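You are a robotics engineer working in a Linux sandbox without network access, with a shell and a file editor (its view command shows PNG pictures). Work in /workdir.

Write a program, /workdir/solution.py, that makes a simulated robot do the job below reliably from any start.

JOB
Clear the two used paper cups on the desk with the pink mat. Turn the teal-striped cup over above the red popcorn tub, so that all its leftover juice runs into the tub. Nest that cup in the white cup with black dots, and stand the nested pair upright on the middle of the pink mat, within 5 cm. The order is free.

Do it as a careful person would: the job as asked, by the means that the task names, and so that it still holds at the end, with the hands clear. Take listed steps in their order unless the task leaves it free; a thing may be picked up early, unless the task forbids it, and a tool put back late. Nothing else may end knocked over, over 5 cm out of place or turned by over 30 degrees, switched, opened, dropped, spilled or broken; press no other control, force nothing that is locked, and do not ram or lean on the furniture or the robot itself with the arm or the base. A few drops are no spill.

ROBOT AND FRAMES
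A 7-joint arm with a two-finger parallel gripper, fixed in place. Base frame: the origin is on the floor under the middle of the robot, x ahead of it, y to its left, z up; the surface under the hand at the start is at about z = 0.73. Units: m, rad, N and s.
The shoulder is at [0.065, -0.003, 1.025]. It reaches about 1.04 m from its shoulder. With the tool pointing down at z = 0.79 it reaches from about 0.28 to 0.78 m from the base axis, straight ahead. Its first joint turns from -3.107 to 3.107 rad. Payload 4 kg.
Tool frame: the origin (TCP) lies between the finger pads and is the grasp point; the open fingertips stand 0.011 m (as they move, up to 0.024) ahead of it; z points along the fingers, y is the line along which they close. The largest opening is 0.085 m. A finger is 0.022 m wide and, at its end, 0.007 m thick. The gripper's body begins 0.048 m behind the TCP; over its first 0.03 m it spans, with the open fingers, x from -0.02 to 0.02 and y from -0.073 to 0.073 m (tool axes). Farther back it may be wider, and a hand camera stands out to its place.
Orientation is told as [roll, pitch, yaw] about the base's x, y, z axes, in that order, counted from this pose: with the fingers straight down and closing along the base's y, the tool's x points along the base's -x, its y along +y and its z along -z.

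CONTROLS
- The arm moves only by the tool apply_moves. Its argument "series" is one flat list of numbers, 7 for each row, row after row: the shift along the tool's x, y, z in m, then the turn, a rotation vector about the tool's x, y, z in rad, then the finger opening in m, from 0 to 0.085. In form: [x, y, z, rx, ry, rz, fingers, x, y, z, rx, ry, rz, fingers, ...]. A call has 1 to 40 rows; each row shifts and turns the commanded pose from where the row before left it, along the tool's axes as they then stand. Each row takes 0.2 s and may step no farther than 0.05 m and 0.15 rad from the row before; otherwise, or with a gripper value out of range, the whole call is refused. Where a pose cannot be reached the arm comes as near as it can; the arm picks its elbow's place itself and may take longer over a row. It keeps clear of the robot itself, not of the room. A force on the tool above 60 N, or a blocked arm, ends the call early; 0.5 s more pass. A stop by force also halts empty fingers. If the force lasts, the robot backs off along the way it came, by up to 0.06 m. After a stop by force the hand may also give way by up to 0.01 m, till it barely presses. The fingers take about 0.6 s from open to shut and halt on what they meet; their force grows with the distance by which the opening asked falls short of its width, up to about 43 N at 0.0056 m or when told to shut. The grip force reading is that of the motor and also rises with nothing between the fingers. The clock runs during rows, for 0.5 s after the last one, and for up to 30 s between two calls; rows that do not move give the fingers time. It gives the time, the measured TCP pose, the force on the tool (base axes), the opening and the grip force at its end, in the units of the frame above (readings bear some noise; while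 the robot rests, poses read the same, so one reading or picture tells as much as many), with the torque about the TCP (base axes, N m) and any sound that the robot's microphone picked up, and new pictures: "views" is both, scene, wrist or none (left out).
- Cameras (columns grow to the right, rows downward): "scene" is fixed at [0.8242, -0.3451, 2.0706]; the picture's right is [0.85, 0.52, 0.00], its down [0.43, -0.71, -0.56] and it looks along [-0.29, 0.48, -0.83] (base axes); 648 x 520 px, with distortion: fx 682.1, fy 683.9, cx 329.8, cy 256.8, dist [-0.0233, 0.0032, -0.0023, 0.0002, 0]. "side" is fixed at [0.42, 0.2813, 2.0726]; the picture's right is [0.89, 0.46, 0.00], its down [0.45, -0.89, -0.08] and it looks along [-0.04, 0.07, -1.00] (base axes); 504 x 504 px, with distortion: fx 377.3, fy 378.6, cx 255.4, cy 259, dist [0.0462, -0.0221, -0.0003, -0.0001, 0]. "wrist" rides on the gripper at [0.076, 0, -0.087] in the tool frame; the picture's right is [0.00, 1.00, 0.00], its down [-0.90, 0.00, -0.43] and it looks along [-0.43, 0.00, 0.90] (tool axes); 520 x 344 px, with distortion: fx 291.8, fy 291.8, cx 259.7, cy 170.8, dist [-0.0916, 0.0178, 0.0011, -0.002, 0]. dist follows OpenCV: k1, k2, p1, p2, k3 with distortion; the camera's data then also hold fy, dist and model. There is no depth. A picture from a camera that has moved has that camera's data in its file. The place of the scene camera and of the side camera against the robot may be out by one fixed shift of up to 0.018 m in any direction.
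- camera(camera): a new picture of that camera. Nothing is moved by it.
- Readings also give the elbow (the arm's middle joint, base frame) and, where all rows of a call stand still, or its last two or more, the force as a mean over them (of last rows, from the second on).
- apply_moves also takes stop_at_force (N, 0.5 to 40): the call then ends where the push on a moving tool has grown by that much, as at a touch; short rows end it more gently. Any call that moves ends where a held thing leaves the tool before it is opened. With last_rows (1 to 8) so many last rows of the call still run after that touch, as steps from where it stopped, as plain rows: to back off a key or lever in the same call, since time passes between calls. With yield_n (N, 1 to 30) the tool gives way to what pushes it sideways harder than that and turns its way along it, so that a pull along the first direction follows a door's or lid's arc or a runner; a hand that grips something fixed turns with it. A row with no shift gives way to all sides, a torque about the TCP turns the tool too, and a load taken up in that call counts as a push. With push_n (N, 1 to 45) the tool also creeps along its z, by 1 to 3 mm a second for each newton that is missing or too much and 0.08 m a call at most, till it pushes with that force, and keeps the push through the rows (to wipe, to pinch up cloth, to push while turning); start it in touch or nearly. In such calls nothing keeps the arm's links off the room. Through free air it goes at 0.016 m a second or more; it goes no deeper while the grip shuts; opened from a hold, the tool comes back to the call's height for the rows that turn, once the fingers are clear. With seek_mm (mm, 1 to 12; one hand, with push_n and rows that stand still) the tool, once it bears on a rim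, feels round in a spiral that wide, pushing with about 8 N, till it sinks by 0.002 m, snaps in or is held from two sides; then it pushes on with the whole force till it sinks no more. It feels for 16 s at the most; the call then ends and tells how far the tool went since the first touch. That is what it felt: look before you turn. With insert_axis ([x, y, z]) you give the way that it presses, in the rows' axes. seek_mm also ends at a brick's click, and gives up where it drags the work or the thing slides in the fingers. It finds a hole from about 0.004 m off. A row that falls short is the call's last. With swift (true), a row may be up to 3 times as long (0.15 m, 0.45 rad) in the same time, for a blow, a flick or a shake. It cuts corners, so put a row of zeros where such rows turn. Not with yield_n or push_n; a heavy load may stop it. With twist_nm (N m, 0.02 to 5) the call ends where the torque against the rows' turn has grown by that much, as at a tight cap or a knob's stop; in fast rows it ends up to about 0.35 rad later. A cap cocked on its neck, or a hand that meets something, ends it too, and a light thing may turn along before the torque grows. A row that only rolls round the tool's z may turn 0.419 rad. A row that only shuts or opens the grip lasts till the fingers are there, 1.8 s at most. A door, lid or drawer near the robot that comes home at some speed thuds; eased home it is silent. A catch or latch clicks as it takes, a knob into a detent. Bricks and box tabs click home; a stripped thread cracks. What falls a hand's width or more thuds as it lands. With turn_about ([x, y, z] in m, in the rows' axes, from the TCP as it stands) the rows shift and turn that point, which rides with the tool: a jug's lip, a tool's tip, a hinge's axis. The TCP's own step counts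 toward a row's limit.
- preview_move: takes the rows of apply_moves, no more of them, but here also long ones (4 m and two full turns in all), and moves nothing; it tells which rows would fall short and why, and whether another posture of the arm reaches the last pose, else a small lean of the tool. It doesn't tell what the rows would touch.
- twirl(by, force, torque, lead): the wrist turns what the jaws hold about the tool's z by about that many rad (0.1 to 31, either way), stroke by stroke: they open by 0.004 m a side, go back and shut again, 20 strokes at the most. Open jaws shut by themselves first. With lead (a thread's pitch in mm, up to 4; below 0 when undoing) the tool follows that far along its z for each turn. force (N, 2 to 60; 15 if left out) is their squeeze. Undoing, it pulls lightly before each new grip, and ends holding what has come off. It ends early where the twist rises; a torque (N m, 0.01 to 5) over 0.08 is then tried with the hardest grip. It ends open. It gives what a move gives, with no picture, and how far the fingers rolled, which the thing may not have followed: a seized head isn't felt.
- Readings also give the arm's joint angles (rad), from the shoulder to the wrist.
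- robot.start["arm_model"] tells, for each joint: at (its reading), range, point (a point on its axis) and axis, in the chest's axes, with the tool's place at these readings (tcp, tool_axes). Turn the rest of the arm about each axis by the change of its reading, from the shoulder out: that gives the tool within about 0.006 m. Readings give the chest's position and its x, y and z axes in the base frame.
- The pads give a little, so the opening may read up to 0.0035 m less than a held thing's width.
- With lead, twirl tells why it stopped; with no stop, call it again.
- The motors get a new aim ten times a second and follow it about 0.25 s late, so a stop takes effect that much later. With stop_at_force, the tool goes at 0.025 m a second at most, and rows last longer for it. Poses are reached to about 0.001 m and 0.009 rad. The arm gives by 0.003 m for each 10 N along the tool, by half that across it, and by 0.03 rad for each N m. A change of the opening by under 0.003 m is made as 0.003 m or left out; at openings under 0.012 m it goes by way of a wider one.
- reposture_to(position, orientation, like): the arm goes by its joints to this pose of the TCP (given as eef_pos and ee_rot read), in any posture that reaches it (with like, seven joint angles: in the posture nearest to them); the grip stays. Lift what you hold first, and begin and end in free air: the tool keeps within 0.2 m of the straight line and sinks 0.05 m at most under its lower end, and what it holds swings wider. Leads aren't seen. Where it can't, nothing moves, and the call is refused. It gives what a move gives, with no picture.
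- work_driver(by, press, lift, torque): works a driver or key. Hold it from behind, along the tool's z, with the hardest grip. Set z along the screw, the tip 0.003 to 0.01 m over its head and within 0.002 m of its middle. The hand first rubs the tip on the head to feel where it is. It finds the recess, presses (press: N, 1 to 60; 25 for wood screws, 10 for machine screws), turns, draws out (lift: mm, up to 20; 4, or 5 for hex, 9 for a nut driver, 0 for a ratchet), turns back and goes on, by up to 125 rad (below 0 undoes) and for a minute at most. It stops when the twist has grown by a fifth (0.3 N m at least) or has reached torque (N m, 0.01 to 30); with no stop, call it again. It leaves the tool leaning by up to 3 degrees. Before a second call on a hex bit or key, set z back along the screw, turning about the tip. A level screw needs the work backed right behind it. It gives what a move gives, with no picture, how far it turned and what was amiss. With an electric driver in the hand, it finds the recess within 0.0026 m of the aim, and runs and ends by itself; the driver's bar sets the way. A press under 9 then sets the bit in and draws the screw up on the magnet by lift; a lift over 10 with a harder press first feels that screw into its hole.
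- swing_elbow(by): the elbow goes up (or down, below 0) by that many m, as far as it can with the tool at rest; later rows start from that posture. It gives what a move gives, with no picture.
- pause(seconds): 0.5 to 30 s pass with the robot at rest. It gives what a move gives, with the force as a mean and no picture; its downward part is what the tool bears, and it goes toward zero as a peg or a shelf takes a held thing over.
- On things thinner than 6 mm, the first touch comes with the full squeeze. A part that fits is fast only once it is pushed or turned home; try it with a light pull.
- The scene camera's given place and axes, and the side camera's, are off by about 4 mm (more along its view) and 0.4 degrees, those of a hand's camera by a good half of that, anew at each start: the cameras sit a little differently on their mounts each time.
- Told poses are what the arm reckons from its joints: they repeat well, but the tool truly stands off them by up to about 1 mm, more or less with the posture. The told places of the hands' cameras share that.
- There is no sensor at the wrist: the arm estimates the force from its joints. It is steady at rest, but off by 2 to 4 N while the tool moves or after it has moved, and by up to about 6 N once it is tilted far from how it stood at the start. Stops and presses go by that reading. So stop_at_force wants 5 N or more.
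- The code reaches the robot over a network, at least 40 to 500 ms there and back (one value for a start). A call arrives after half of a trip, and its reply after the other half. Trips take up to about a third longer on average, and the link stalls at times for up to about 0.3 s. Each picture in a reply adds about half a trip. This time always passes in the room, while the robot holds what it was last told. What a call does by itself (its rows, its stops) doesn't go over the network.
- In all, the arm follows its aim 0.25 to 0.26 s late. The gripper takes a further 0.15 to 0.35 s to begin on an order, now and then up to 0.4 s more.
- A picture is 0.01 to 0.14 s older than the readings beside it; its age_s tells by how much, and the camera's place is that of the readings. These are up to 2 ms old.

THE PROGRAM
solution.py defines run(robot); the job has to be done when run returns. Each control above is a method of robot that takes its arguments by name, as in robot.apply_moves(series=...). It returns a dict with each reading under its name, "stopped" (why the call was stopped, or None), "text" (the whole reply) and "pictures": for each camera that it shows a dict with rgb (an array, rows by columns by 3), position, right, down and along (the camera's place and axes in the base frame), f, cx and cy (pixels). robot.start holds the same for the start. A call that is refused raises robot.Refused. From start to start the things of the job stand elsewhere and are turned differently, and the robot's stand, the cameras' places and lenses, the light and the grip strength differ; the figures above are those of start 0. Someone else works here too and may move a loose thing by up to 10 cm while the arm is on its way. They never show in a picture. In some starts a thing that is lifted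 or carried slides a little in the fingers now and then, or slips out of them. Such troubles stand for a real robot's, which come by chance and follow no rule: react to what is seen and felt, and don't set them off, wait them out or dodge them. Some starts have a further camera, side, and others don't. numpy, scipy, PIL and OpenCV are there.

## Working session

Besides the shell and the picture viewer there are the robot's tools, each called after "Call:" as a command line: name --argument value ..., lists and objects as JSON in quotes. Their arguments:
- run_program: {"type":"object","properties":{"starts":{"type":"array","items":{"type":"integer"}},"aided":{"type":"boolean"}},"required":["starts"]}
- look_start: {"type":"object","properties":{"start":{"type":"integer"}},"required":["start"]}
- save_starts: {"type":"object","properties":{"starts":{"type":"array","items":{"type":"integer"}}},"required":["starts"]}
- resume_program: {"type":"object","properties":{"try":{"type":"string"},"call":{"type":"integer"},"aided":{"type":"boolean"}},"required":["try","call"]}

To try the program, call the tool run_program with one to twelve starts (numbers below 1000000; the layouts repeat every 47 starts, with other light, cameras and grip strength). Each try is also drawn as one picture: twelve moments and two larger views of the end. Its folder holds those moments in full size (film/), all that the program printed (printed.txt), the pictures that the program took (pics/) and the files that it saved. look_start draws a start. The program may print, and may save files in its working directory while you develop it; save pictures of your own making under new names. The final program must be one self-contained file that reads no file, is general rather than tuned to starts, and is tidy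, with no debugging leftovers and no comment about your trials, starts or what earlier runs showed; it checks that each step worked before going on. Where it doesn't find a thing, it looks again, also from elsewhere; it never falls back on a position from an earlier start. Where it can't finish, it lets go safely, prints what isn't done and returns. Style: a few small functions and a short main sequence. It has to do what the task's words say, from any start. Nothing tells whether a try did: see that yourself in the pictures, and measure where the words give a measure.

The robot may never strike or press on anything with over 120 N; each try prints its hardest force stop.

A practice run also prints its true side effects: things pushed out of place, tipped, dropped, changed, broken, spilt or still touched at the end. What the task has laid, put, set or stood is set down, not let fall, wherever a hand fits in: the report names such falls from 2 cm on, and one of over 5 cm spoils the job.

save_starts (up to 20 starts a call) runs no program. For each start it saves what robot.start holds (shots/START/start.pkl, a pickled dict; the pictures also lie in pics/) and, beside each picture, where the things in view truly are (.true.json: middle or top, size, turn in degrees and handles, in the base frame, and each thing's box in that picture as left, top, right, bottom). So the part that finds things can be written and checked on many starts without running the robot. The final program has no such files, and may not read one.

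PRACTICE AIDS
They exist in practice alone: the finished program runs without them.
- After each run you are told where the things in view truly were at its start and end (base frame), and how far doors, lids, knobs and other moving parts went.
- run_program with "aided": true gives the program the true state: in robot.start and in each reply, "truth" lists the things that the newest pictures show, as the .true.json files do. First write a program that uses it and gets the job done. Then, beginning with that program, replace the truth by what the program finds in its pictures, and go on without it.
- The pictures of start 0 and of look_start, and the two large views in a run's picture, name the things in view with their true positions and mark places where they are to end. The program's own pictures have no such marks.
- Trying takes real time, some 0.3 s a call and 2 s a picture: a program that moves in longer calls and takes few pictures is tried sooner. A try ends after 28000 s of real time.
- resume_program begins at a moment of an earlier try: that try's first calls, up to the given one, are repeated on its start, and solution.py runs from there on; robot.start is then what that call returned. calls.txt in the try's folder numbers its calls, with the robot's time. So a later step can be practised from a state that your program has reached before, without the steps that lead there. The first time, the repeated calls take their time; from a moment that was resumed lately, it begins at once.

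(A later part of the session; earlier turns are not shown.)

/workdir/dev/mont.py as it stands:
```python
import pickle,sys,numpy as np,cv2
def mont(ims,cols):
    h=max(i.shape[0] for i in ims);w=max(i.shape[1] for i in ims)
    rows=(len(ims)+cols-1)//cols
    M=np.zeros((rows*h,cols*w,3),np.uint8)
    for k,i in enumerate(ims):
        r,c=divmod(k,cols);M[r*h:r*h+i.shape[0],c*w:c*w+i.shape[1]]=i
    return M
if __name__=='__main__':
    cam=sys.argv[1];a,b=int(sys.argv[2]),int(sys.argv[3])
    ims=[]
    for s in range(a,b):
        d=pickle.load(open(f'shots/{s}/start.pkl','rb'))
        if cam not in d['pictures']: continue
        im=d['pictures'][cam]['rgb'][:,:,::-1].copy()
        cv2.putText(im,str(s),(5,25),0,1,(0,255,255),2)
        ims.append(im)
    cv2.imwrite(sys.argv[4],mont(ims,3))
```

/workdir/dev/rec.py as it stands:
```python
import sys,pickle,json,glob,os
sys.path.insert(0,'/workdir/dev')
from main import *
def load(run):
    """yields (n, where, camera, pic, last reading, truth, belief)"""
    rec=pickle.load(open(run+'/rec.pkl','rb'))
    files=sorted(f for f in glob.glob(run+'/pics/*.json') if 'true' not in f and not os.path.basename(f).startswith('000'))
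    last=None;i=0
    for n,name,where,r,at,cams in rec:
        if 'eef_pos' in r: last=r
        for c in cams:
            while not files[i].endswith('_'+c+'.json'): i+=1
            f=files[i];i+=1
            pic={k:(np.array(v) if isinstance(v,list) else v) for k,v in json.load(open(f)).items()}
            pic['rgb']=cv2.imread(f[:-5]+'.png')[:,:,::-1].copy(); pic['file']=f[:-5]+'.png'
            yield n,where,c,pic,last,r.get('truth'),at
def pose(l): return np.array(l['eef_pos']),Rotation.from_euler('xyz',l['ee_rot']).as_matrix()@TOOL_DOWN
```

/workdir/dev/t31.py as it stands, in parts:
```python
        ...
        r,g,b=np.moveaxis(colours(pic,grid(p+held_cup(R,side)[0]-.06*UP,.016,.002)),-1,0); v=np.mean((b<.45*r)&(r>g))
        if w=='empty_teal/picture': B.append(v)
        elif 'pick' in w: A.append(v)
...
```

Call:
run_program --starts '[240,243,246,249,252,254,283,286,289,292,295,298]'

```text
start 240: the program ran to its end; ended at 216 s after 108 calls; force stops 0; side effects: none; picture: runs/039_start240/film.png
truly, at the start (base frame, m): treat cup middle [0.632, 0.354, 0.765], turned -88.0 degrees; popcorn tub middle [0.583, 0.089, 0.785], turned -120.0 degrees; treat cup middle [0.471, 0.373, 0.765], turned -87.0 degrees; pink desk mat middle [0.145, 0.654, 0.731], turned 47.0 degrees
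truly, at the end (base frame, m): treat cup middle [0.149, 0.653, 0.795], turned -165.0 degrees; popcorn tub middle [0.583, 0.089, 0.785], turned -120.0 degrees; treat cup middle [0.149, 0.653, 0.768], turned -101.0 degrees; pink desk mat middle [0.145, 0.654, 0.731], turned 47.0 degrees
centre_dotted: the dotted cup has moved
nest_teal: the cup has slid too far down in the fingers
Done.

start 243: the program ran to its end; ended at 263 s after 142 calls; force stops 0; side effects: none; picture: runs/039_start243/film.png
truly, at the start (base frame, m): treat cup middle [0.528, -0.038, 0.765], turned 24.0 degrees; popcorn tub middle [0.705, 0.166, 0.785], turned 141.0 degrees; treat cup middle [0.609, 0.299, 0.765], turned -167.0 degrees; pink desk mat middle [0.216, 0.583, 0.731], turned 47.0 degrees
truly, at the end (base frame, m): treat cup middle [0.218, 0.583, 0.795], turned 13.0 degrees; popcorn tub middle [0.705, 0.166, 0.785], turned 141.0 degrees; treat cup middle [0.218, 0.583, 0.768], turned 158.0 degrees; pink desk mat middle [0.216, 0.583, 0.731], turned 47.0 degrees; plate pack middle [0.601, 0.742, 0.74], turned 45.0 degrees
centre_dotted: the dotted cup has moved
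centre_dotted: the cup slipped out of the fingers
centre_dotted: the cup slipped out of the fingers
nest_teal: the cup slipped out of the fingers
Done.

start 246: the program ran to its end; ended at 164 s after 74 calls; force stops 0; side effects: none; picture: runs/039_start246/film.png
truly, at the start (base frame, m): treat cup middle [0.501, 0.26, 0.765], turned -178.0 degrees; popcorn tub middle [0.582, 0.081, 0.785], turned 94.0 degrees; treat cup middle [0.626, 0.348, 0.765], turned -142.0 degrees; pink desk mat middle [0.18, 0.619, 0.731], turned 47.0 degrees
truly, at the end (base frame, m): treat cup middle [0.181, 0.617, 0.794], turned -29.0 degrees; popcorn tub middle [0.582, 0.081, 0.785], turned 94.0 degrees; treat cup middle [0.181, 0.617, 0.768], turned -164.0 degrees; pink desk mat middle [0.18, 0.619, 0.731], turned 47.0 degrees; plate pack middle [0.566, 0.778, 0.74], turned 45.0 degrees
Done.

start 249: the program ran to its end; ended at 187 s after 91 calls; force stops 0; side effects: none; picture: runs/039_start249/film.png
truly, at the start (base frame, m): treat cup middle [0.414, 0.16, 0.765], turned 85.0 degrees; popcorn tub middle [0.656, 0.067, 0.785], turned -49.0 degrees; treat cup middle [0.728, 0.561, 0.765], turned 108.0 degrees; pink desk mat middle [0.216, 0.583, 0.731], turned 47.0 degrees
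truly, at the end (base frame, m): treat cup middle [0.214, 0.584, 0.794], turned 87.0 degrees; popcorn tub middle [0.656, 0.067, 0.785], turned -49.0 degrees; treat cup middle [0.214, 0.584, 0.768], turned 109.0 degrees; pink desk mat middle [0.216, 0.583, 0.731], turned 47.0 degrees; plate pack middle [0.601, 0.742, 0.74], turned 45.0 degrees
empty_teal: the cup slipped out of the fingers
Done.

start 252: the program ran to its end; ended at 183 s after 97 calls; force stops 0; side effects: none; picture: runs/039_start252/film.png
truly, at the start (base frame, m): treat cup middle [0.457, 0.252, 0.765], turned -140.0 degrees; popcorn tub middle [0.637, 0.223, 0.785], turned -115.0 degrees; treat cup middle [0.746, 0.38, 0.765], turned -138.0 degrees; pink desk mat middle [0.216, 0.654, 0.731], turned 47.0 degrees
truly, at the end (base frame, m): treat cup middle [0.217, 0.65, 0.794], turned -25.0 degrees; popcorn tub middle [0.637, 0.223, 0.785], turned -115.0 degrees; treat cup middle [0.217, 0.65, 0.768], turned -99.0 degrees; pink desk mat middle [0.216, 0.654, 0.731], turned 47.0 degrees
truly, parts that move: grey office chair seat turns from 0 (shut) to 360 (open) degrees: 0 at the start, 0 to 0 on the way, 0 at the end
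centre_dotted: the dotted cup has moved
Done.

start 254: the program ran to its end; ended at 128 s after 69 calls; force stops 0; side effects: none; picture: runs/039_start254/film.png
truly, at the start (base frame, m): treat cup middle [0.46, -0.142, 0.765], turned -117.0 degrees; popcorn tub middle [0.438, -0.431, 0.785], turned 34.0 degrees; treat cup middle [0.66, -0.316, 0.765], turned 44.0 degrees; pink desk mat middle [0.515, 0.31, 0.731], turned 2.0 degrees
truly, at the end (base frame, m): treat cup middle [0.512, 0.318, 0.794], turned -100.0 degrees; popcorn tub middle [0.438, -0.431, 0.785], turned 34.0 degrees; treat cup middle [0.511, 0.318, 0.768], turned 108.0 degrees; pink desk mat middle [0.515, 0.31, 0.731], turned 2.0 degrees; plate pack middle [0.9, 0.15, 0.74], turned 0.0 degrees
Done.

start 283: the program ran to its end; ended at 208 s after 109 calls; force stops 0; side effects: none; picture: runs/039_start283/film.png
truly, at the start (base frame, m): treat cup middle [0.567, 0.039, 0.765], turned -63.0 degrees; popcorn tub middle [0.797, 0.286, 0.785], turned 48.0 degrees; treat cup middle [0.696, 0.467, 0.765], turned -61.0 degrees; pink desk mat middle [0.251, 0.619, 0.731], turned 47.0 degrees
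truly, at the end (base frame, m): treat cup middle [0.252, 0.623, 0.794], turned -52.0 degrees; popcorn tub middle [0.797, 0.286, 0.785], turned 48.0 degrees; treat cup middle [0.252, 0.624, 0.768], turned -28.0 degrees; pink desk mat middle [0.251, 0.619, 0.731], turned 47.0 degrees; plate pack middle [0.637, 0.778, 0.74], turned 45.0 degrees
centre_dotted: the cup slipped out of the fingers
empty_teal: the cup slipped out of the fingers
Done.

start 286: the program ran to its end; ended at 174 s after 68 calls; force stops 0; side effects: none; picture: runs/039_start286/film.png
truly, at the start (base frame, m): treat cup middle [0.331, 0.148, 0.765], turned 12.0 degrees; popcorn tub middle [0.605, -0.03, 0.785], turned 41.0 degrees; treat cup middle [0.538, 0.32, 0.765], turned -140.0 degrees; pink desk mat middle [0.18, 0.619, 0.731], turned 47.0 degrees
truly, at the end (base frame, m): treat cup middle [0.178, 0.619, 0.794], turned 33.0 degrees; popcorn tub middle [0.605, -0.03, 0.785], turned 41.0 degrees; treat cup middle [0.178, 0.619, 0.768], turned -168.0 degrees; pink desk mat middle [0.18, 0.619, 0.731], turned 47.0 degrees; plate pack middle [0.566, 0.778, 0.74], turned 45.0 degrees
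Done.

start 289: the program ran to its end; ended at 181 s after 115 calls; force stops 0; side effects: none; picture: runs/039_start289/film.png
truly, at the start (base frame, m): treat cup middle [0.501, 0.327, 0.765], turned -94.0 degrees; popcorn tub middle [0.536, 0.102, 0.785], turned -88.0 degrees; treat cup middle [0.762, 0.319, 0.765], turned 18.0 degrees; pink desk mat middle [0.216, 0.654, 0.731], turned 47.0 degrees
truly, at the end (base frame, m): treat cup middle [0.214, 0.652, 0.794], turned -116.0 degrees; popcorn tub middle [0.536, 0.102, 0.785], turned -88.0 degrees; treat cup middle [0.214, 0.652, 0.768], turned 82.0 degrees; pink desk mat middle [0.216, 0.654, 0.731], turned 47.0 degrees
centre_dotted: the cup slipped out of the fingers
centre_dotted: the dotted cup has moved
centre_dotted: the cup slipped out of the fingers
Done.

start 292: the program ran to its end; ended at 119 s after 66 calls; force stops 0; side effects: none; picture: runs/039_start292/film.png
truly, at the start (base frame, m): treat cup middle [0.45, 0.259, 0.765], turned 5.0 degrees; popcorn tub middle [0.714, 0.194, 0.785], turned -101.0 degrees; treat cup middle [0.627, 0.462, 0.765], turned 38.0 degrees; pink desk mat middle [0.216, 0.654, 0.731], turned 47.0 degrees
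truly, at the end (base frame, m): treat cup middle [0.202, 0.661, 0.794], turned -33.0 degrees; popcorn tub middle [0.714, 0.194, 0.785], turned -101.0 degrees; treat cup middle [0.202, 0.661, 0.768], turned 77.0 degrees; pink desk mat middle [0.216, 0.654, 0.731], turned 47.0 degrees
truly, parts that move: grey office chair seat turns from 0 (shut) to 360 (open) degrees: 0 at the start, 0 to 0 on the way, 0 at the end
Done.

start 295: the program ran to its end; ended at 195 s after 97 calls; force stops 0; side effects: none; picture: runs/039_start295/film.png
truly, at the start (base frame, m): treat cup middle [0.53, 0.423, 0.765], turned -29.0 degrees; popcorn tub middle [0.517, 0.158, 0.785], turned 113.0 degrees; treat cup middle [0.697, 0.312, 0.765], turned 114.0 degrees; pink desk mat middle [0.18, 0.689, 0.731], turned 47.0 degrees
truly, at the end (base frame, m): treat cup middle [0.167, 0.69, 0.794], turned -17.0 degrees; popcorn tub middle [0.517, 0.158, 0.785], turned 113.0 degrees; treat cup middle [0.167, 0.69, 0.768], turned 111.0 degrees; pink desk mat middle [0.18, 0.689, 0.731], turned 47.0 degrees
nest_teal: the cup slipped out of the fingers
Done.

start 298: the program ran to its end; ended at 138 s after 73 calls; force stops 0; side effects: none; picture: runs/039_start298/film.png
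truly, at the start (base frame, m): treat cup middle [0.561, 0.088, 0.765], turned -177.0 degrees; popcorn tub middle [0.648, 0.423, 0.785], turned -28.0 degrees; treat cup middle [0.473, 0.265, 0.765], turned 43.0 degrees; pink desk mat middle [0.216, 0.654, 0.731], turned 47.0 degrees
truly, at the end (base frame, m): treat cup middle [0.204, 0.67, 0.795], turned 166.0 degrees; popcorn tub middle [0.648, 0.423, 0.785], turned -28.0 degrees; treat cup middle [0.204, 0.67, 0.768], turned 3.0 degrees; pink desk mat middle [0.216, 0.654, 0.731], turned 47.0 degrees
Done.
```

```bash
cd /workdir; python3 - <<'E'
import json,glob
f=sorted(glob.glob('shots/0/pics/*scene.true.json'))[0]
d=json.load(open(f)); print(d.keys())
for t in d['things']: print(t)
E
ls runs | head -50; ls dev | tr '\n' ' '
```

```text
dict_keys(['time_s', 'things'])
{'name': 'treat cup', 'centre': [0.553, 0.295, 0.765], 'size': [0.076, 0.074, 0.07], 'yaw': 139.0, 'tilt': 0, 'foot_top_z': [0.73, 0.8], 'box': [364, 305, 400, 348]}
{'name': 'popcorn tub', 'centre': [0.544, 0.071, 0.785], 'size': [0.13, 0.127, 0.11], 'yaw': 32.0, 'tilt': 0, 'foot_top_z': [0.73, 0.84], 'box': [287, 366, 355, 442]}
{'name': 'treat cup', 'centre': [0.693, 0.51, 0.765], 'size': [0.076, 0.074, 0.07], 'yaw': 59.0, 'tilt': 0, 'foot_top_z': [0.73, 0.8], 'box': [468, 261, 504, 303]}
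{'name': 'pink desk mat', 'centre': [0.216, 0.654, 0.731], 'size': [0.5, 0.72, 0.003], 'yaw': 47.0, 'tilt': 0, 'foot_top_z': [0.73, 0.733], 'box': [213, 59, 478, 308]}
002_start0
003_start0
004_start0
005_start0
006_start0
007_start0
007_start4
008_start0
008_start4
009_start4
010_start0
010_start1
010_start2
010_start3
011_start3
012_start0
013_start1
014_start10
014_start11
014_start12
014_start13
014_start14
014_start3
014_start4
014_start5
014_start6
014_start7
014_start8
014_start9
015_start10
016_start10
017_start10
018_start10
019_start10
020_start0
020_start3
021_start0
022_start1
022_start10
022_start13
022_start14
022_start3
022_start5
022_start8
022_start9
023_start0
023_start1
023_start10
023_start13
023_start3
chair.py ed.py ev.py exp_drain.py exp_grip.py inject.py lib0.py m.png m1.png m2.png m3.png m4.png m5.png main.py main_v1.py main_v2.py main_v3.py main_v4.py main_v5.py main_v6.py main_v7.py main_v8.py mont.py motion.py nestpics.pkl pm.py pourpics.pkl pp.py rec.py rows.pkl t1.py t10.py t11.py t12.py t13.py t14.py t15.pkl t15.py t15b.py t16.py t17.py t18.py t19.py t2.py t20.py t20.txt t21.py t22.py t23.py t24.py t25.py t26.pkl t26.py t27.py t28.py t29.npy t29.py t3.py t30.py t31.py t4.py t40.py t41.py t42.py t43.py t44.py t45.py t46.py t47.py t48.py t48.txt t49.py t5.py t50.py t51.py t52.py t53.py t54.py t55.py t56.py t6.py t60.py t61.py t62.py t7.py t8.py t9.py vision.py wrap.py 
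```

```bash
cd /workdir/dev; cat > t63.py <<'E'
from rec import *
import glob
ims=[]
for run in sorted(glob.glob('/workdir/runs/039_*')):
    P=[(w,pic) for n,w,c,pic,l,T,at in load(run) if c=='wrist']
    a=[p for w,p in P if w=='empty_teal/pick/grasp/picture'][-1]['rgb'][20:260,140:400]
    b=[p for w,p in P if w=='empty_teal/picture'][-1]['rgb']
    b=b[104:344,60:460]
    im=np.hstack([a,b]).copy(); cv2.putText(im,run[-3:],(2,14),0,.5,(255,255,0),1); ims.append(im)
M=np.vstack([np.hstack(ims[i:i+2]) for i in range(0,12,2)])
cv2.imwrite('m.png',M[:,:,::-1])
E
python3 t63.py
```

```text
(no output)
```

View /workdir/dev/m.png

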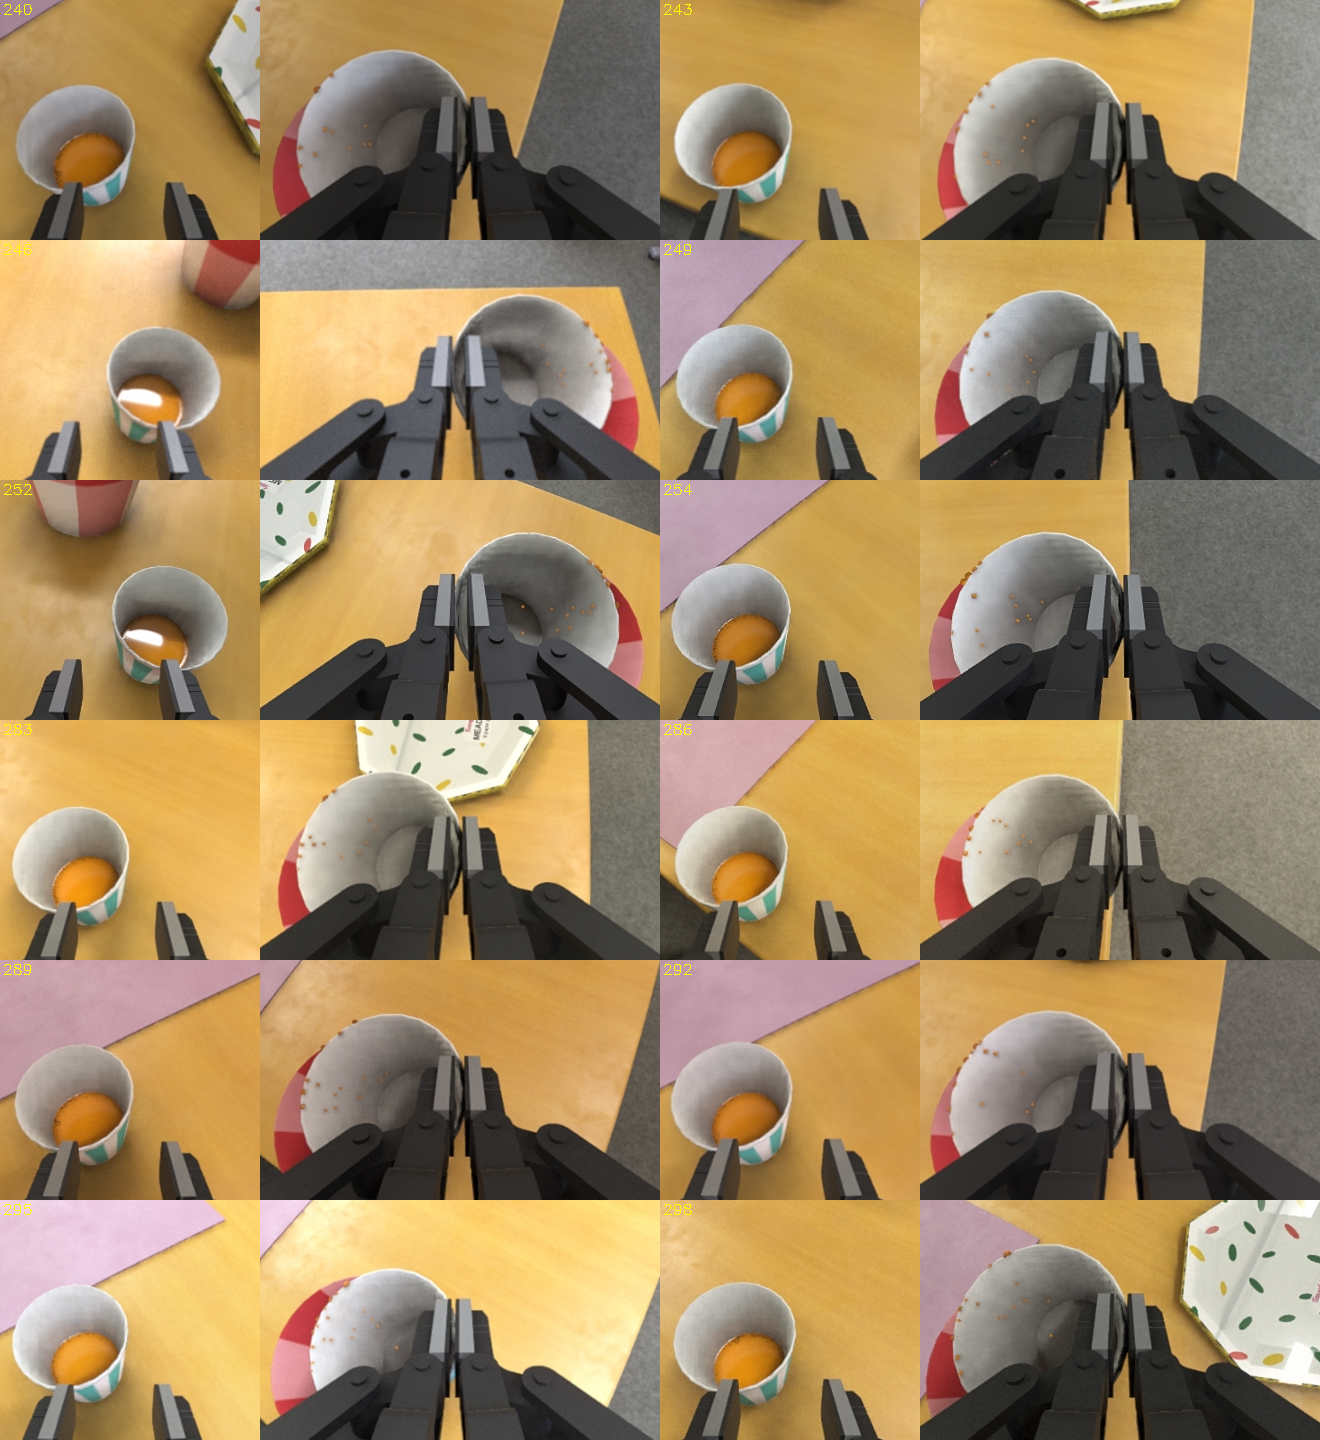

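```bash
cd /workdir; cat dev/exp_drain.py; grep -l "drain" runs/*/solution.py | head; for r in $(grep -l "drain" runs/*/solution.py | head -3); do d=$(dirname $r); ls $d $d/pics | head -40; cat $d/printed.txt; done
```

```text
def run(robot):
    arm = Arm(robot); arm.opening = 0.0; arm.held = 'teal'; arm.side = -1
    arm.picture()
    for s in (2, 4, 10):
        arm.reading = robot.pause(seconds=s); arm.picture()
    p, R = arm.pose()
    for amp, n in ((0.015, 3), (0.04, 3)):
        d = R.T @ (amp * UP)
        rows = [*d, 0, 0, 0, 0, *-d, 0, 0, 0, 0] * n + [0] * 14
        arm.reading = robot.apply_moves(series=[float(x) for x in rows]); print(arm.reading['text']); arm.picture()
    d = R.T @ (0.08 * UP)
    rows = [*d/2, 0, 0, 0, 0] * 2 + [0] * 7 + [*-d, 0, 0, 0, 0] + [0] * 14
    arm.reading = robot.apply_moves(series=[float(x) for x in rows * 3], swift=True); arm.picture(); arm.picture('scene')
```

```bash
cd /workdir; for r in $(grep -l "for s in (2, 4, 10)" runs/*/solution.py); do d=$(dirname $r); echo $d; ls $d/pics/*wrist.png | tail -8; python3 dev/pm.py 3 1 $(ls $d/pics/*wrist.png | tail -7 | sed 's#^#/workdir/#'); done; cat dev/pm.py
```

```text
runs/021_start0
runs/021_start0/pics/082_wrist.png
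runs/021_start0/pics/084_wrist.png
runs/021_start0/pics/087_wrist.png
runs/021_start0/pics/090_wrist.png
runs/021_start0/pics/092_wrist.png
runs/021_start0/pics/094_wrist.png
runs/021_start0/pics/097_wrist.png
import sys,glob,cv2
sys.path.insert(0,'/workdir/dev')
from mont import mont
fs=[]
for a in sys.argv[3:]: fs+=sorted(glob.glob(a))
ims=[]
for f in fs:
    im=cv2.imread(f); cv2.putText(im,f.split('/')[-1][:-4],(5,20),0,.6,(0,255,255),2); ims.append(im)
M=mont(ims,int(sys.argv[1])); s=float(sys.argv[2])
cv2.imwrite('/workdir/dev/m.png',cv2.resize(M,None,fx=s,fy=s,interpolation=cv2.INTER_AREA))
```

View /workdir/dev/m.png

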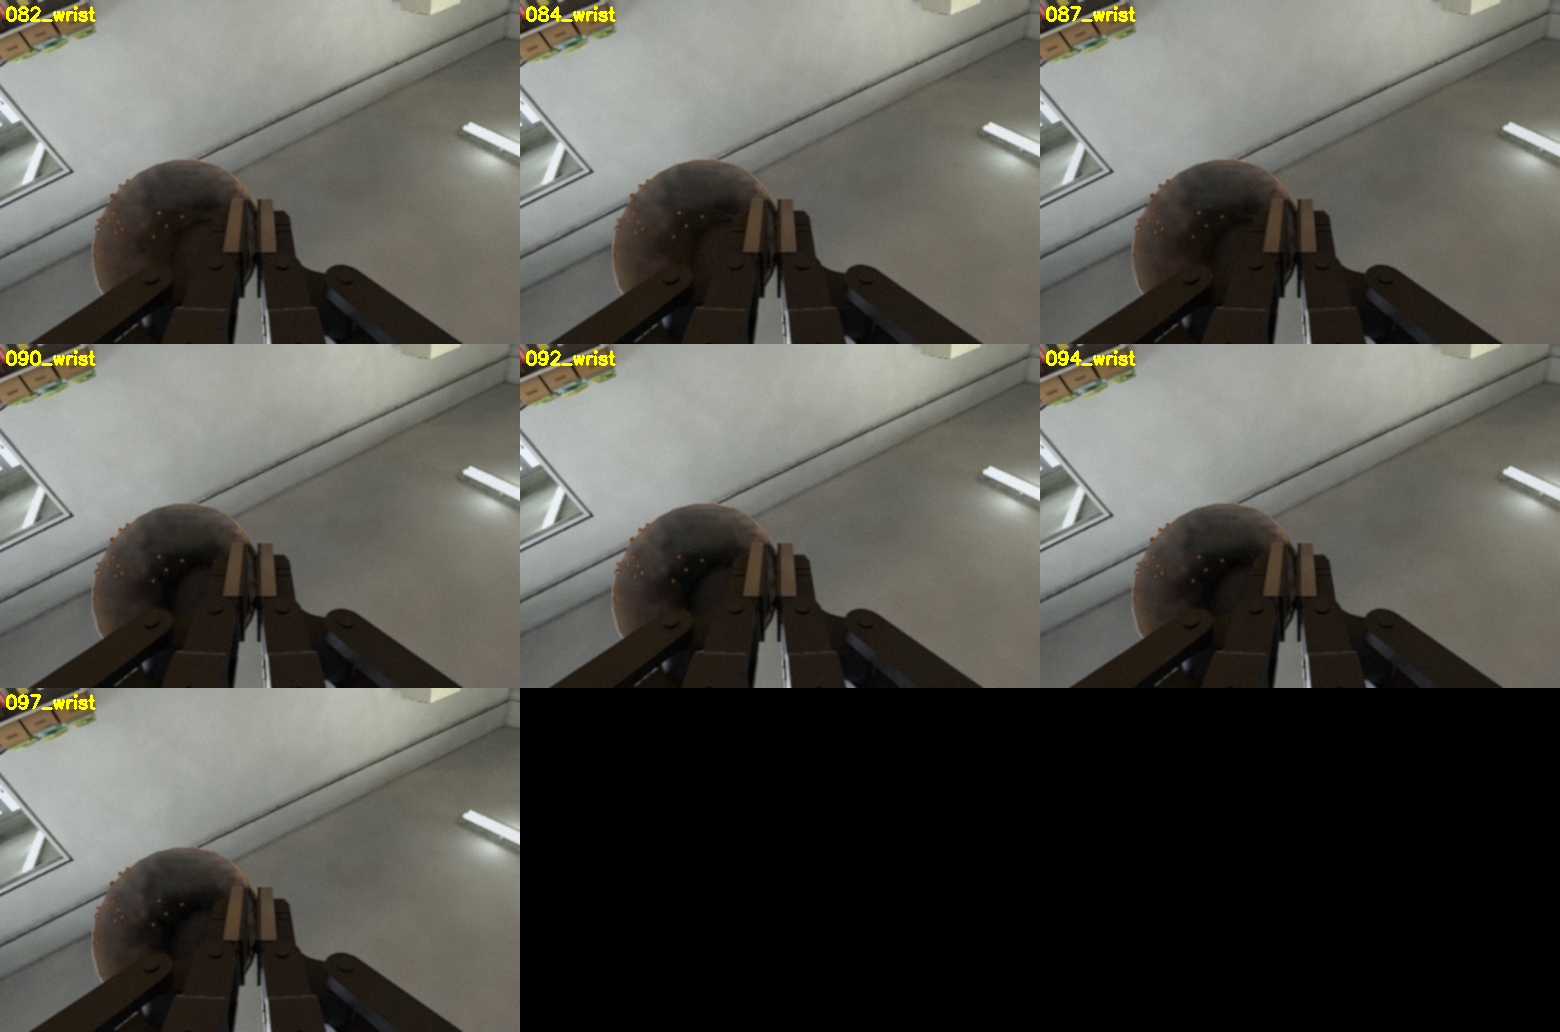

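```bash
cd /workdir; cp dev/main.py solution.py; cp dev/main.py dev/main_v9.py; python3 -m py_compile solution.py && echo ok; python3 -m pyflakes solution.py 2>&1 | head; awk 'length>120' solution.py | wc -l; grep -nE "open\(|pickle|truth|import |print\(" solution.py; md5sum solution.py
```

```text
ok
python3.13: No module named pyflakes
0
2:from functools import partial
3:from itertools import islice
5:import cv2
6:import numpy as np
7:from scipy.ndimage import maximum_filter1d
8:from scipy.spatial.transform import Rotation
879:            print(f"{step.__name__}: {trouble}")
893:            print(f"make_safe: {trouble}")
895:    print("Not done: " + "; ".join(undone) if undone else "Done.")
ae7e25acb6f06403ad7d4d965e27b743  solution.py
```

Call:
run_program --starts '[20,21,22,23,24,25,26,27,28,29,30,31]'

```text
start 20: the program ran to its end; ended at 339 s after 174 calls; force stops 0; side effects: none; picture: runs/040_start20/film.png
truly, at the start (base frame, m): treat cup middle [0.648, 0.265, 0.765], turned -80.0 degrees; popcorn tub middle [0.506, 0.16, 0.785], turned 106.0 degrees; treat cup middle [0.645, 0.561, 0.765], turned 40.0 degrees; pink desk mat middle [0.18, 0.689, 0.731], turned 47.0 degrees
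truly, at the end (base frame, m): treat cup middle [0.18, 0.693, 0.794], turned -83.0 degrees; popcorn tub middle [0.506, 0.16, 0.785], turned 106.0 degrees; treat cup middle [0.181, 0.693, 0.768], turned 73.0 degrees; pink desk mat middle [0.18, 0.689, 0.731], turned 47.0 degrees
centre_dotted: the cup slipped out of the fingers
centre_dotted: the cup slipped out of the fingers
empty_teal: the cup slipped out of the fingers
nest_teal: the cup slipped out of the fingers
Done.

start 21: the program ran to its end; ended at 124 s after 68 calls; force stops 0; side effects: none; picture: runs/040_start21/film.png
truly, at the start (base frame, m): treat cup middle [0.53, 0.125, 0.765], turned 85.0 degrees; popcorn tub middle [0.753, 0.209, 0.785], turned -42.0 degrees; treat cup middle [0.584, 0.427, 0.765], turned 128.0 degrees; pink desk mat middle [0.18, 0.689, 0.731], turned 47.0 degrees
truly, at the end (base frame, m): treat cup middle [0.18, 0.695, 0.794], turned 64.0 degrees; popcorn tub middle [0.753, 0.209, 0.785], turned -42.0 degrees; treat cup middle [0.18, 0.695, 0.768], turned 173.0 degrees; pink desk mat middle [0.18, 0.689, 0.731], turned 47.0 degrees
Done.

start 22: the program ran to its end; ended at 153 s after 69 calls; force stops 0; side effects: none; picture: runs/040_start22/film.png
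truly, at the start (base frame, m): treat cup middle [0.393, -0.318, 0.765], turned 39.0 degrees; popcorn tub middle [0.598, -0.431, 0.785], turned 167.0 degrees; treat cup middle [0.567, -0.139, 0.765], turned -71.0 degrees; pink desk mat middle [0.515, 0.31, 0.731], turned 2.0 degrees
truly, at the end (base frame, m): treat cup middle [0.516, 0.31, 0.794], turned 74.0 degrees; popcorn tub middle [0.598, -0.431, 0.785], turned 167.0 degrees; treat cup middle [0.516, 0.31, 0.768], turned -108.0 degrees; pink desk mat middle [0.515, 0.31, 0.731], turned 2.0 degrees; plate pack middle [0.9, 0.15, 0.74], turned 0.0 degrees
Done.

start 23: the program ran to its end; ended at 168 s after 107 calls; force stops 0; side effects: none; picture: runs/040_start23/film.png
truly, at the start (base frame, m): treat cup middle [0.517, -0.282, 0.765], turned -47.0 degrees; popcorn tub middle [0.328, -0.478, 0.785], turned -144.0 degrees; treat cup middle [0.649, -0.341, 0.765], turned 150.0 degrees; pink desk mat middle [0.515, 0.26, 0.731], turned 2.0 degrees
truly, at the end (base frame, m): treat cup middle [0.513, 0.268, 0.794], turned -29.0 degrees; popcorn tub middle [0.328, -0.478, 0.785], turned -144.0 degrees; treat cup middle [0.513, 0.268, 0.768], turned -152.0 degrees; pink desk mat middle [0.515, 0.26, 0.731], turned 2.0 degrees; plate pack middle [0.9, 0.1, 0.74], turned 0.0 degrees
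centre_dotted: the cup slipped out of the fingers
empty_teal: the cup slipped out of the fingers
Done.

start 24: the program ran to its end; ended at 185 s after 105 calls; force stops 0; side effects: none; picture: runs/040_start24/film.png
truly, at the start (base frame, m): treat cup middle [0.473, 0.128, 0.765], turned 16.0 degrees; popcorn tub middle [0.662, 0.105, 0.785], turned 163.0 degrees; treat cup middle [0.745, 0.353, 0.765], turned 169.0 degrees; pink desk mat middle [0.216, 0.654, 0.731], turned 47.0 degrees
truly, at the end (base frame, m): treat cup middle [0.217, 0.65, 0.794], turned -25.0 degrees; popcorn tub middle [0.662, 0.105, 0.785], turned 163.0 degrees; treat cup middle [0.217, 0.649, 0.768], turned -148.0 degrees; pink desk mat middle [0.216, 0.654, 0.731], turned 47.0 degrees
nest_teal: the cup slipped out of the fingers
Done.

start 25: the program ran to its end; ended at 137 s after 67 calls; force stops 0; side effects: none; picture: runs/040_start25/film.png
truly, at the start (base frame, m): treat cup middle [0.615, 0.324, 0.765], turned 149.0 degrees; popcorn tub middle [0.697, 0.191, 0.785], turned 93.0 degrees; treat cup middle [0.689, 0.421, 0.765], turned 112.0 degrees; pink desk mat middle [0.175, 0.636, 0.731], turned 50.0 degrees
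truly, at the end (base frame, m): treat cup middle [0.156, 0.646, 0.795], turned -69.0 degrees; popcorn tub middle [0.697, 0.191, 0.785], turned 93.0 degrees; treat cup middle [0.156, 0.646, 0.768], turned -134.0 degrees; pink desk mat middle [0.175, 0.636, 0.731], turned 50.0 degrees
truly, parts that move: grey office chair seat turns from 0 (shut) to 360 (open) degrees: 0 at the start, 0 to 0 on the way, 0 at the end
Done.

start 26: the program ran to its end; ended at 129 s after 69 calls; force stops 0; side effects: none; picture: runs/040_start26/film.png
truly, at the start (base frame, m): treat cup middle [0.541, 0.278, 0.765], turned -100.0 degrees; popcorn tub middle [0.771, 0.222, 0.785], turned 54.0 degrees; treat cup middle [0.717, 0.351, 0.765], turned -38.0 degrees; pink desk mat middle [0.251, 0.619, 0.731], turned 47.0 degrees
truly, at the end (base frame, m): treat cup middle [0.247, 0.625, 0.794], turned -98.0 degrees; popcorn tub middle [0.771, 0.222, 0.785], turned 54.0 degrees; treat cup middle [0.247, 0.625, 0.768], turned 61.0 degrees; pink desk mat middle [0.251, 0.619, 0.731], turned 47.0 degrees; plate pack middle [0.636, 0.778, 0.74], turned 45.0 degrees
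Done.

start 27: the program ran to its end; ended at 153 s after 89 calls; force stops 0; side effects: none; picture: runs/040_start27/film.png
truly, at the start (base frame, m): treat cup middle [0.53, 0.028, 0.765], turned -52.0 degrees; popcorn tub middle [0.764, 0.255, 0.785], turned 133.0 degrees; treat cup middle [0.552, 0.355, 0.765], turned -26.0 degrees; pink desk mat middle [0.18, 0.619, 0.731], turned 47.0 degrees
truly, at the end (base frame, m): treat cup middle [0.174, 0.617, 0.794], turned -76.0 degrees; popcorn tub middle [0.764, 0.255, 0.785], turned 133.0 degrees; treat cup middle [0.174, 0.617, 0.768], turned -56.0 degrees; pink desk mat middle [0.18, 0.619, 0.731], turned 47.0 degrees; plate pack middle [0.566, 0.778, 0.74], turned 45.0 degrees
nest_teal: the cup slipped out of the fingers
Done.

start 28: the program ran to its end; ended at 293 s after 148 calls; force stops 0; side effects: none; picture: runs/040_start28/film.png
truly, at the start (base frame, m): treat cup middle [0.426, 0.194, 0.765], turned 160.0 degrees; popcorn tub middle [0.747, 0.032, 0.785], turned -46.0 degrees; treat cup middle [0.634, 0.359, 0.765], turned -107.0 degrees; pink desk mat middle [0.251, 0.619, 0.731], turned 47.0 degrees
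truly, at the end (base frame, m): treat cup middle [0.246, 0.622, 0.795], turned 94.0 degrees; popcorn tub middle [0.747, 0.032, 0.785], turned -46.0 degrees; treat cup middle [0.246, 0.622, 0.768], turned -71.0 degrees; pink desk mat middle [0.251, 0.619, 0.731], turned 47.0 degrees; plate pack middle [0.637, 0.778, 0.74], turned 45.0 degrees
empty_teal: the cup slipped out of the fingers
nest_teal: the cup slipped out of the fingers
nest_teal: the cup slipped out of the fingers
Done.

start 29: the program ran to its end; ended at 175 s after 89 calls; force stops 0; side effects: none; picture: runs/040_start29/film.png
truly, at the start (base frame, m): treat cup middle [0.5, 0.126, 0.765], turned 177.0 degrees; popcorn tub middle [0.72, 0.179, 0.785], turned -165.0 degrees; treat cup middle [0.649, 0.37, 0.765], turned 15.0 degrees; pink desk mat middle [0.216, 0.583, 0.731], turned 47.0 degrees
truly, at the end (base frame, m): treat cup middle [0.212, 0.584, 0.794], turned -169.0 degrees; popcorn tub middle [0.72, 0.179, 0.785], turned -165.0 degrees; treat cup middle [0.212, 0.584, 0.768], turned -15.0 degrees; pink desk mat middle [0.216, 0.583, 0.731], turned 47.0 degrees; plate pack middle [0.601, 0.742, 0.74], turned 45.0 degrees
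centre_dotted: the cup slipped out of the fingers
Done.

start 30: the program ran to its end; ended at 131 s after 67 calls; force stops 0; side effects: none; picture: runs/040_start30/film.png
truly, at the start (base frame, m): treat cup middle [0.571, 0.071, 0.765], turned 123.0 degrees; popcorn tub middle [0.817, 0.112, 0.785], turned 162.0 degrees; treat cup middle [0.692, 0.303, 0.765], turned -61.0 degrees; pink desk mat middle [0.251, 0.619, 0.731], turned 47.0 degrees
truly, at the end (base frame, m): treat cup middle [0.246, 0.635, 0.795], turned 127.0 degrees; popcorn tub middle [0.817, 0.112, 0.785], turned 162.0 degrees; treat cup middle [0.246, 0.635, 0.768], turned -13.0 degrees; pink desk mat middle [0.251, 0.619, 0.731], turned 47.0 degrees
Done.

start 31: the program ran to its end; ended at 145 s after 68 calls; force stops 0; side effects: none; picture: runs/040_start31/film.png
truly, at the start (base frame, m): treat cup middle [0.458, 0.081, 0.765], turned 62.0 degrees; popcorn tub middle [0.559, 0.333, 0.785], turned -142.0 degrees; treat cup middle [0.73, 0.259, 0.765], turned 5.0 degrees; pink desk mat middle [0.18, 0.619, 0.731], turned 47.0 degrees
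truly, at the end (base frame, m): treat cup middle [0.183, 0.623, 0.794], turned 77.0 degrees; popcorn tub middle [0.559, 0.333, 0.785], turned -142.0 degrees; treat cup middle [0.183, 0.624, 0.768], turned -4.0 degrees; pink desk mat middle [0.18, 0.619, 0.731], turned 47.0 degrees; plate pack middle [0.566, 0.778, 0.74], turned 45.0 degrees
Done.
```

```bash
cd /workdir; md5sum solution.py dev/main.py runs/040_start20/solution.py; ls runs/040_start20 runs/040_start20/film; for s in 20 23 28; do echo == $s; grep -niE "thud|left the tool|sound" runs/040_start$s/calls.txt | cut -c1-200 | head; done; head -5 runs/040_start20/calls.txt | cut -c1-200
```

```text
ae7e25acb6f06403ad7d4d965e27b743  solution.py
ae7e25acb6f06403ad7d4d965e27b743  dev/main.py
ae7e25acb6f06403ad7d4d965e27b743  runs/040_start20/solution.py
runs/040_start20:
calls.txt
film
film.png
pics
printed.txt
solution.py

runs/040_start20/film:
00_0s.png
01_3s.png
02_32s.png
03_48s.png
04_75s.png
05_97s.png
06_129s.png
07_169s.png
08_228s.png
09_286s.png
10_335s.png
11_339s.png
== 20
== 23
== 28
1 0.1 s camera
2 0.4 s camera
3 1.4 s camera
4 3.1 s camera
5 10.7 s reposture_to
```

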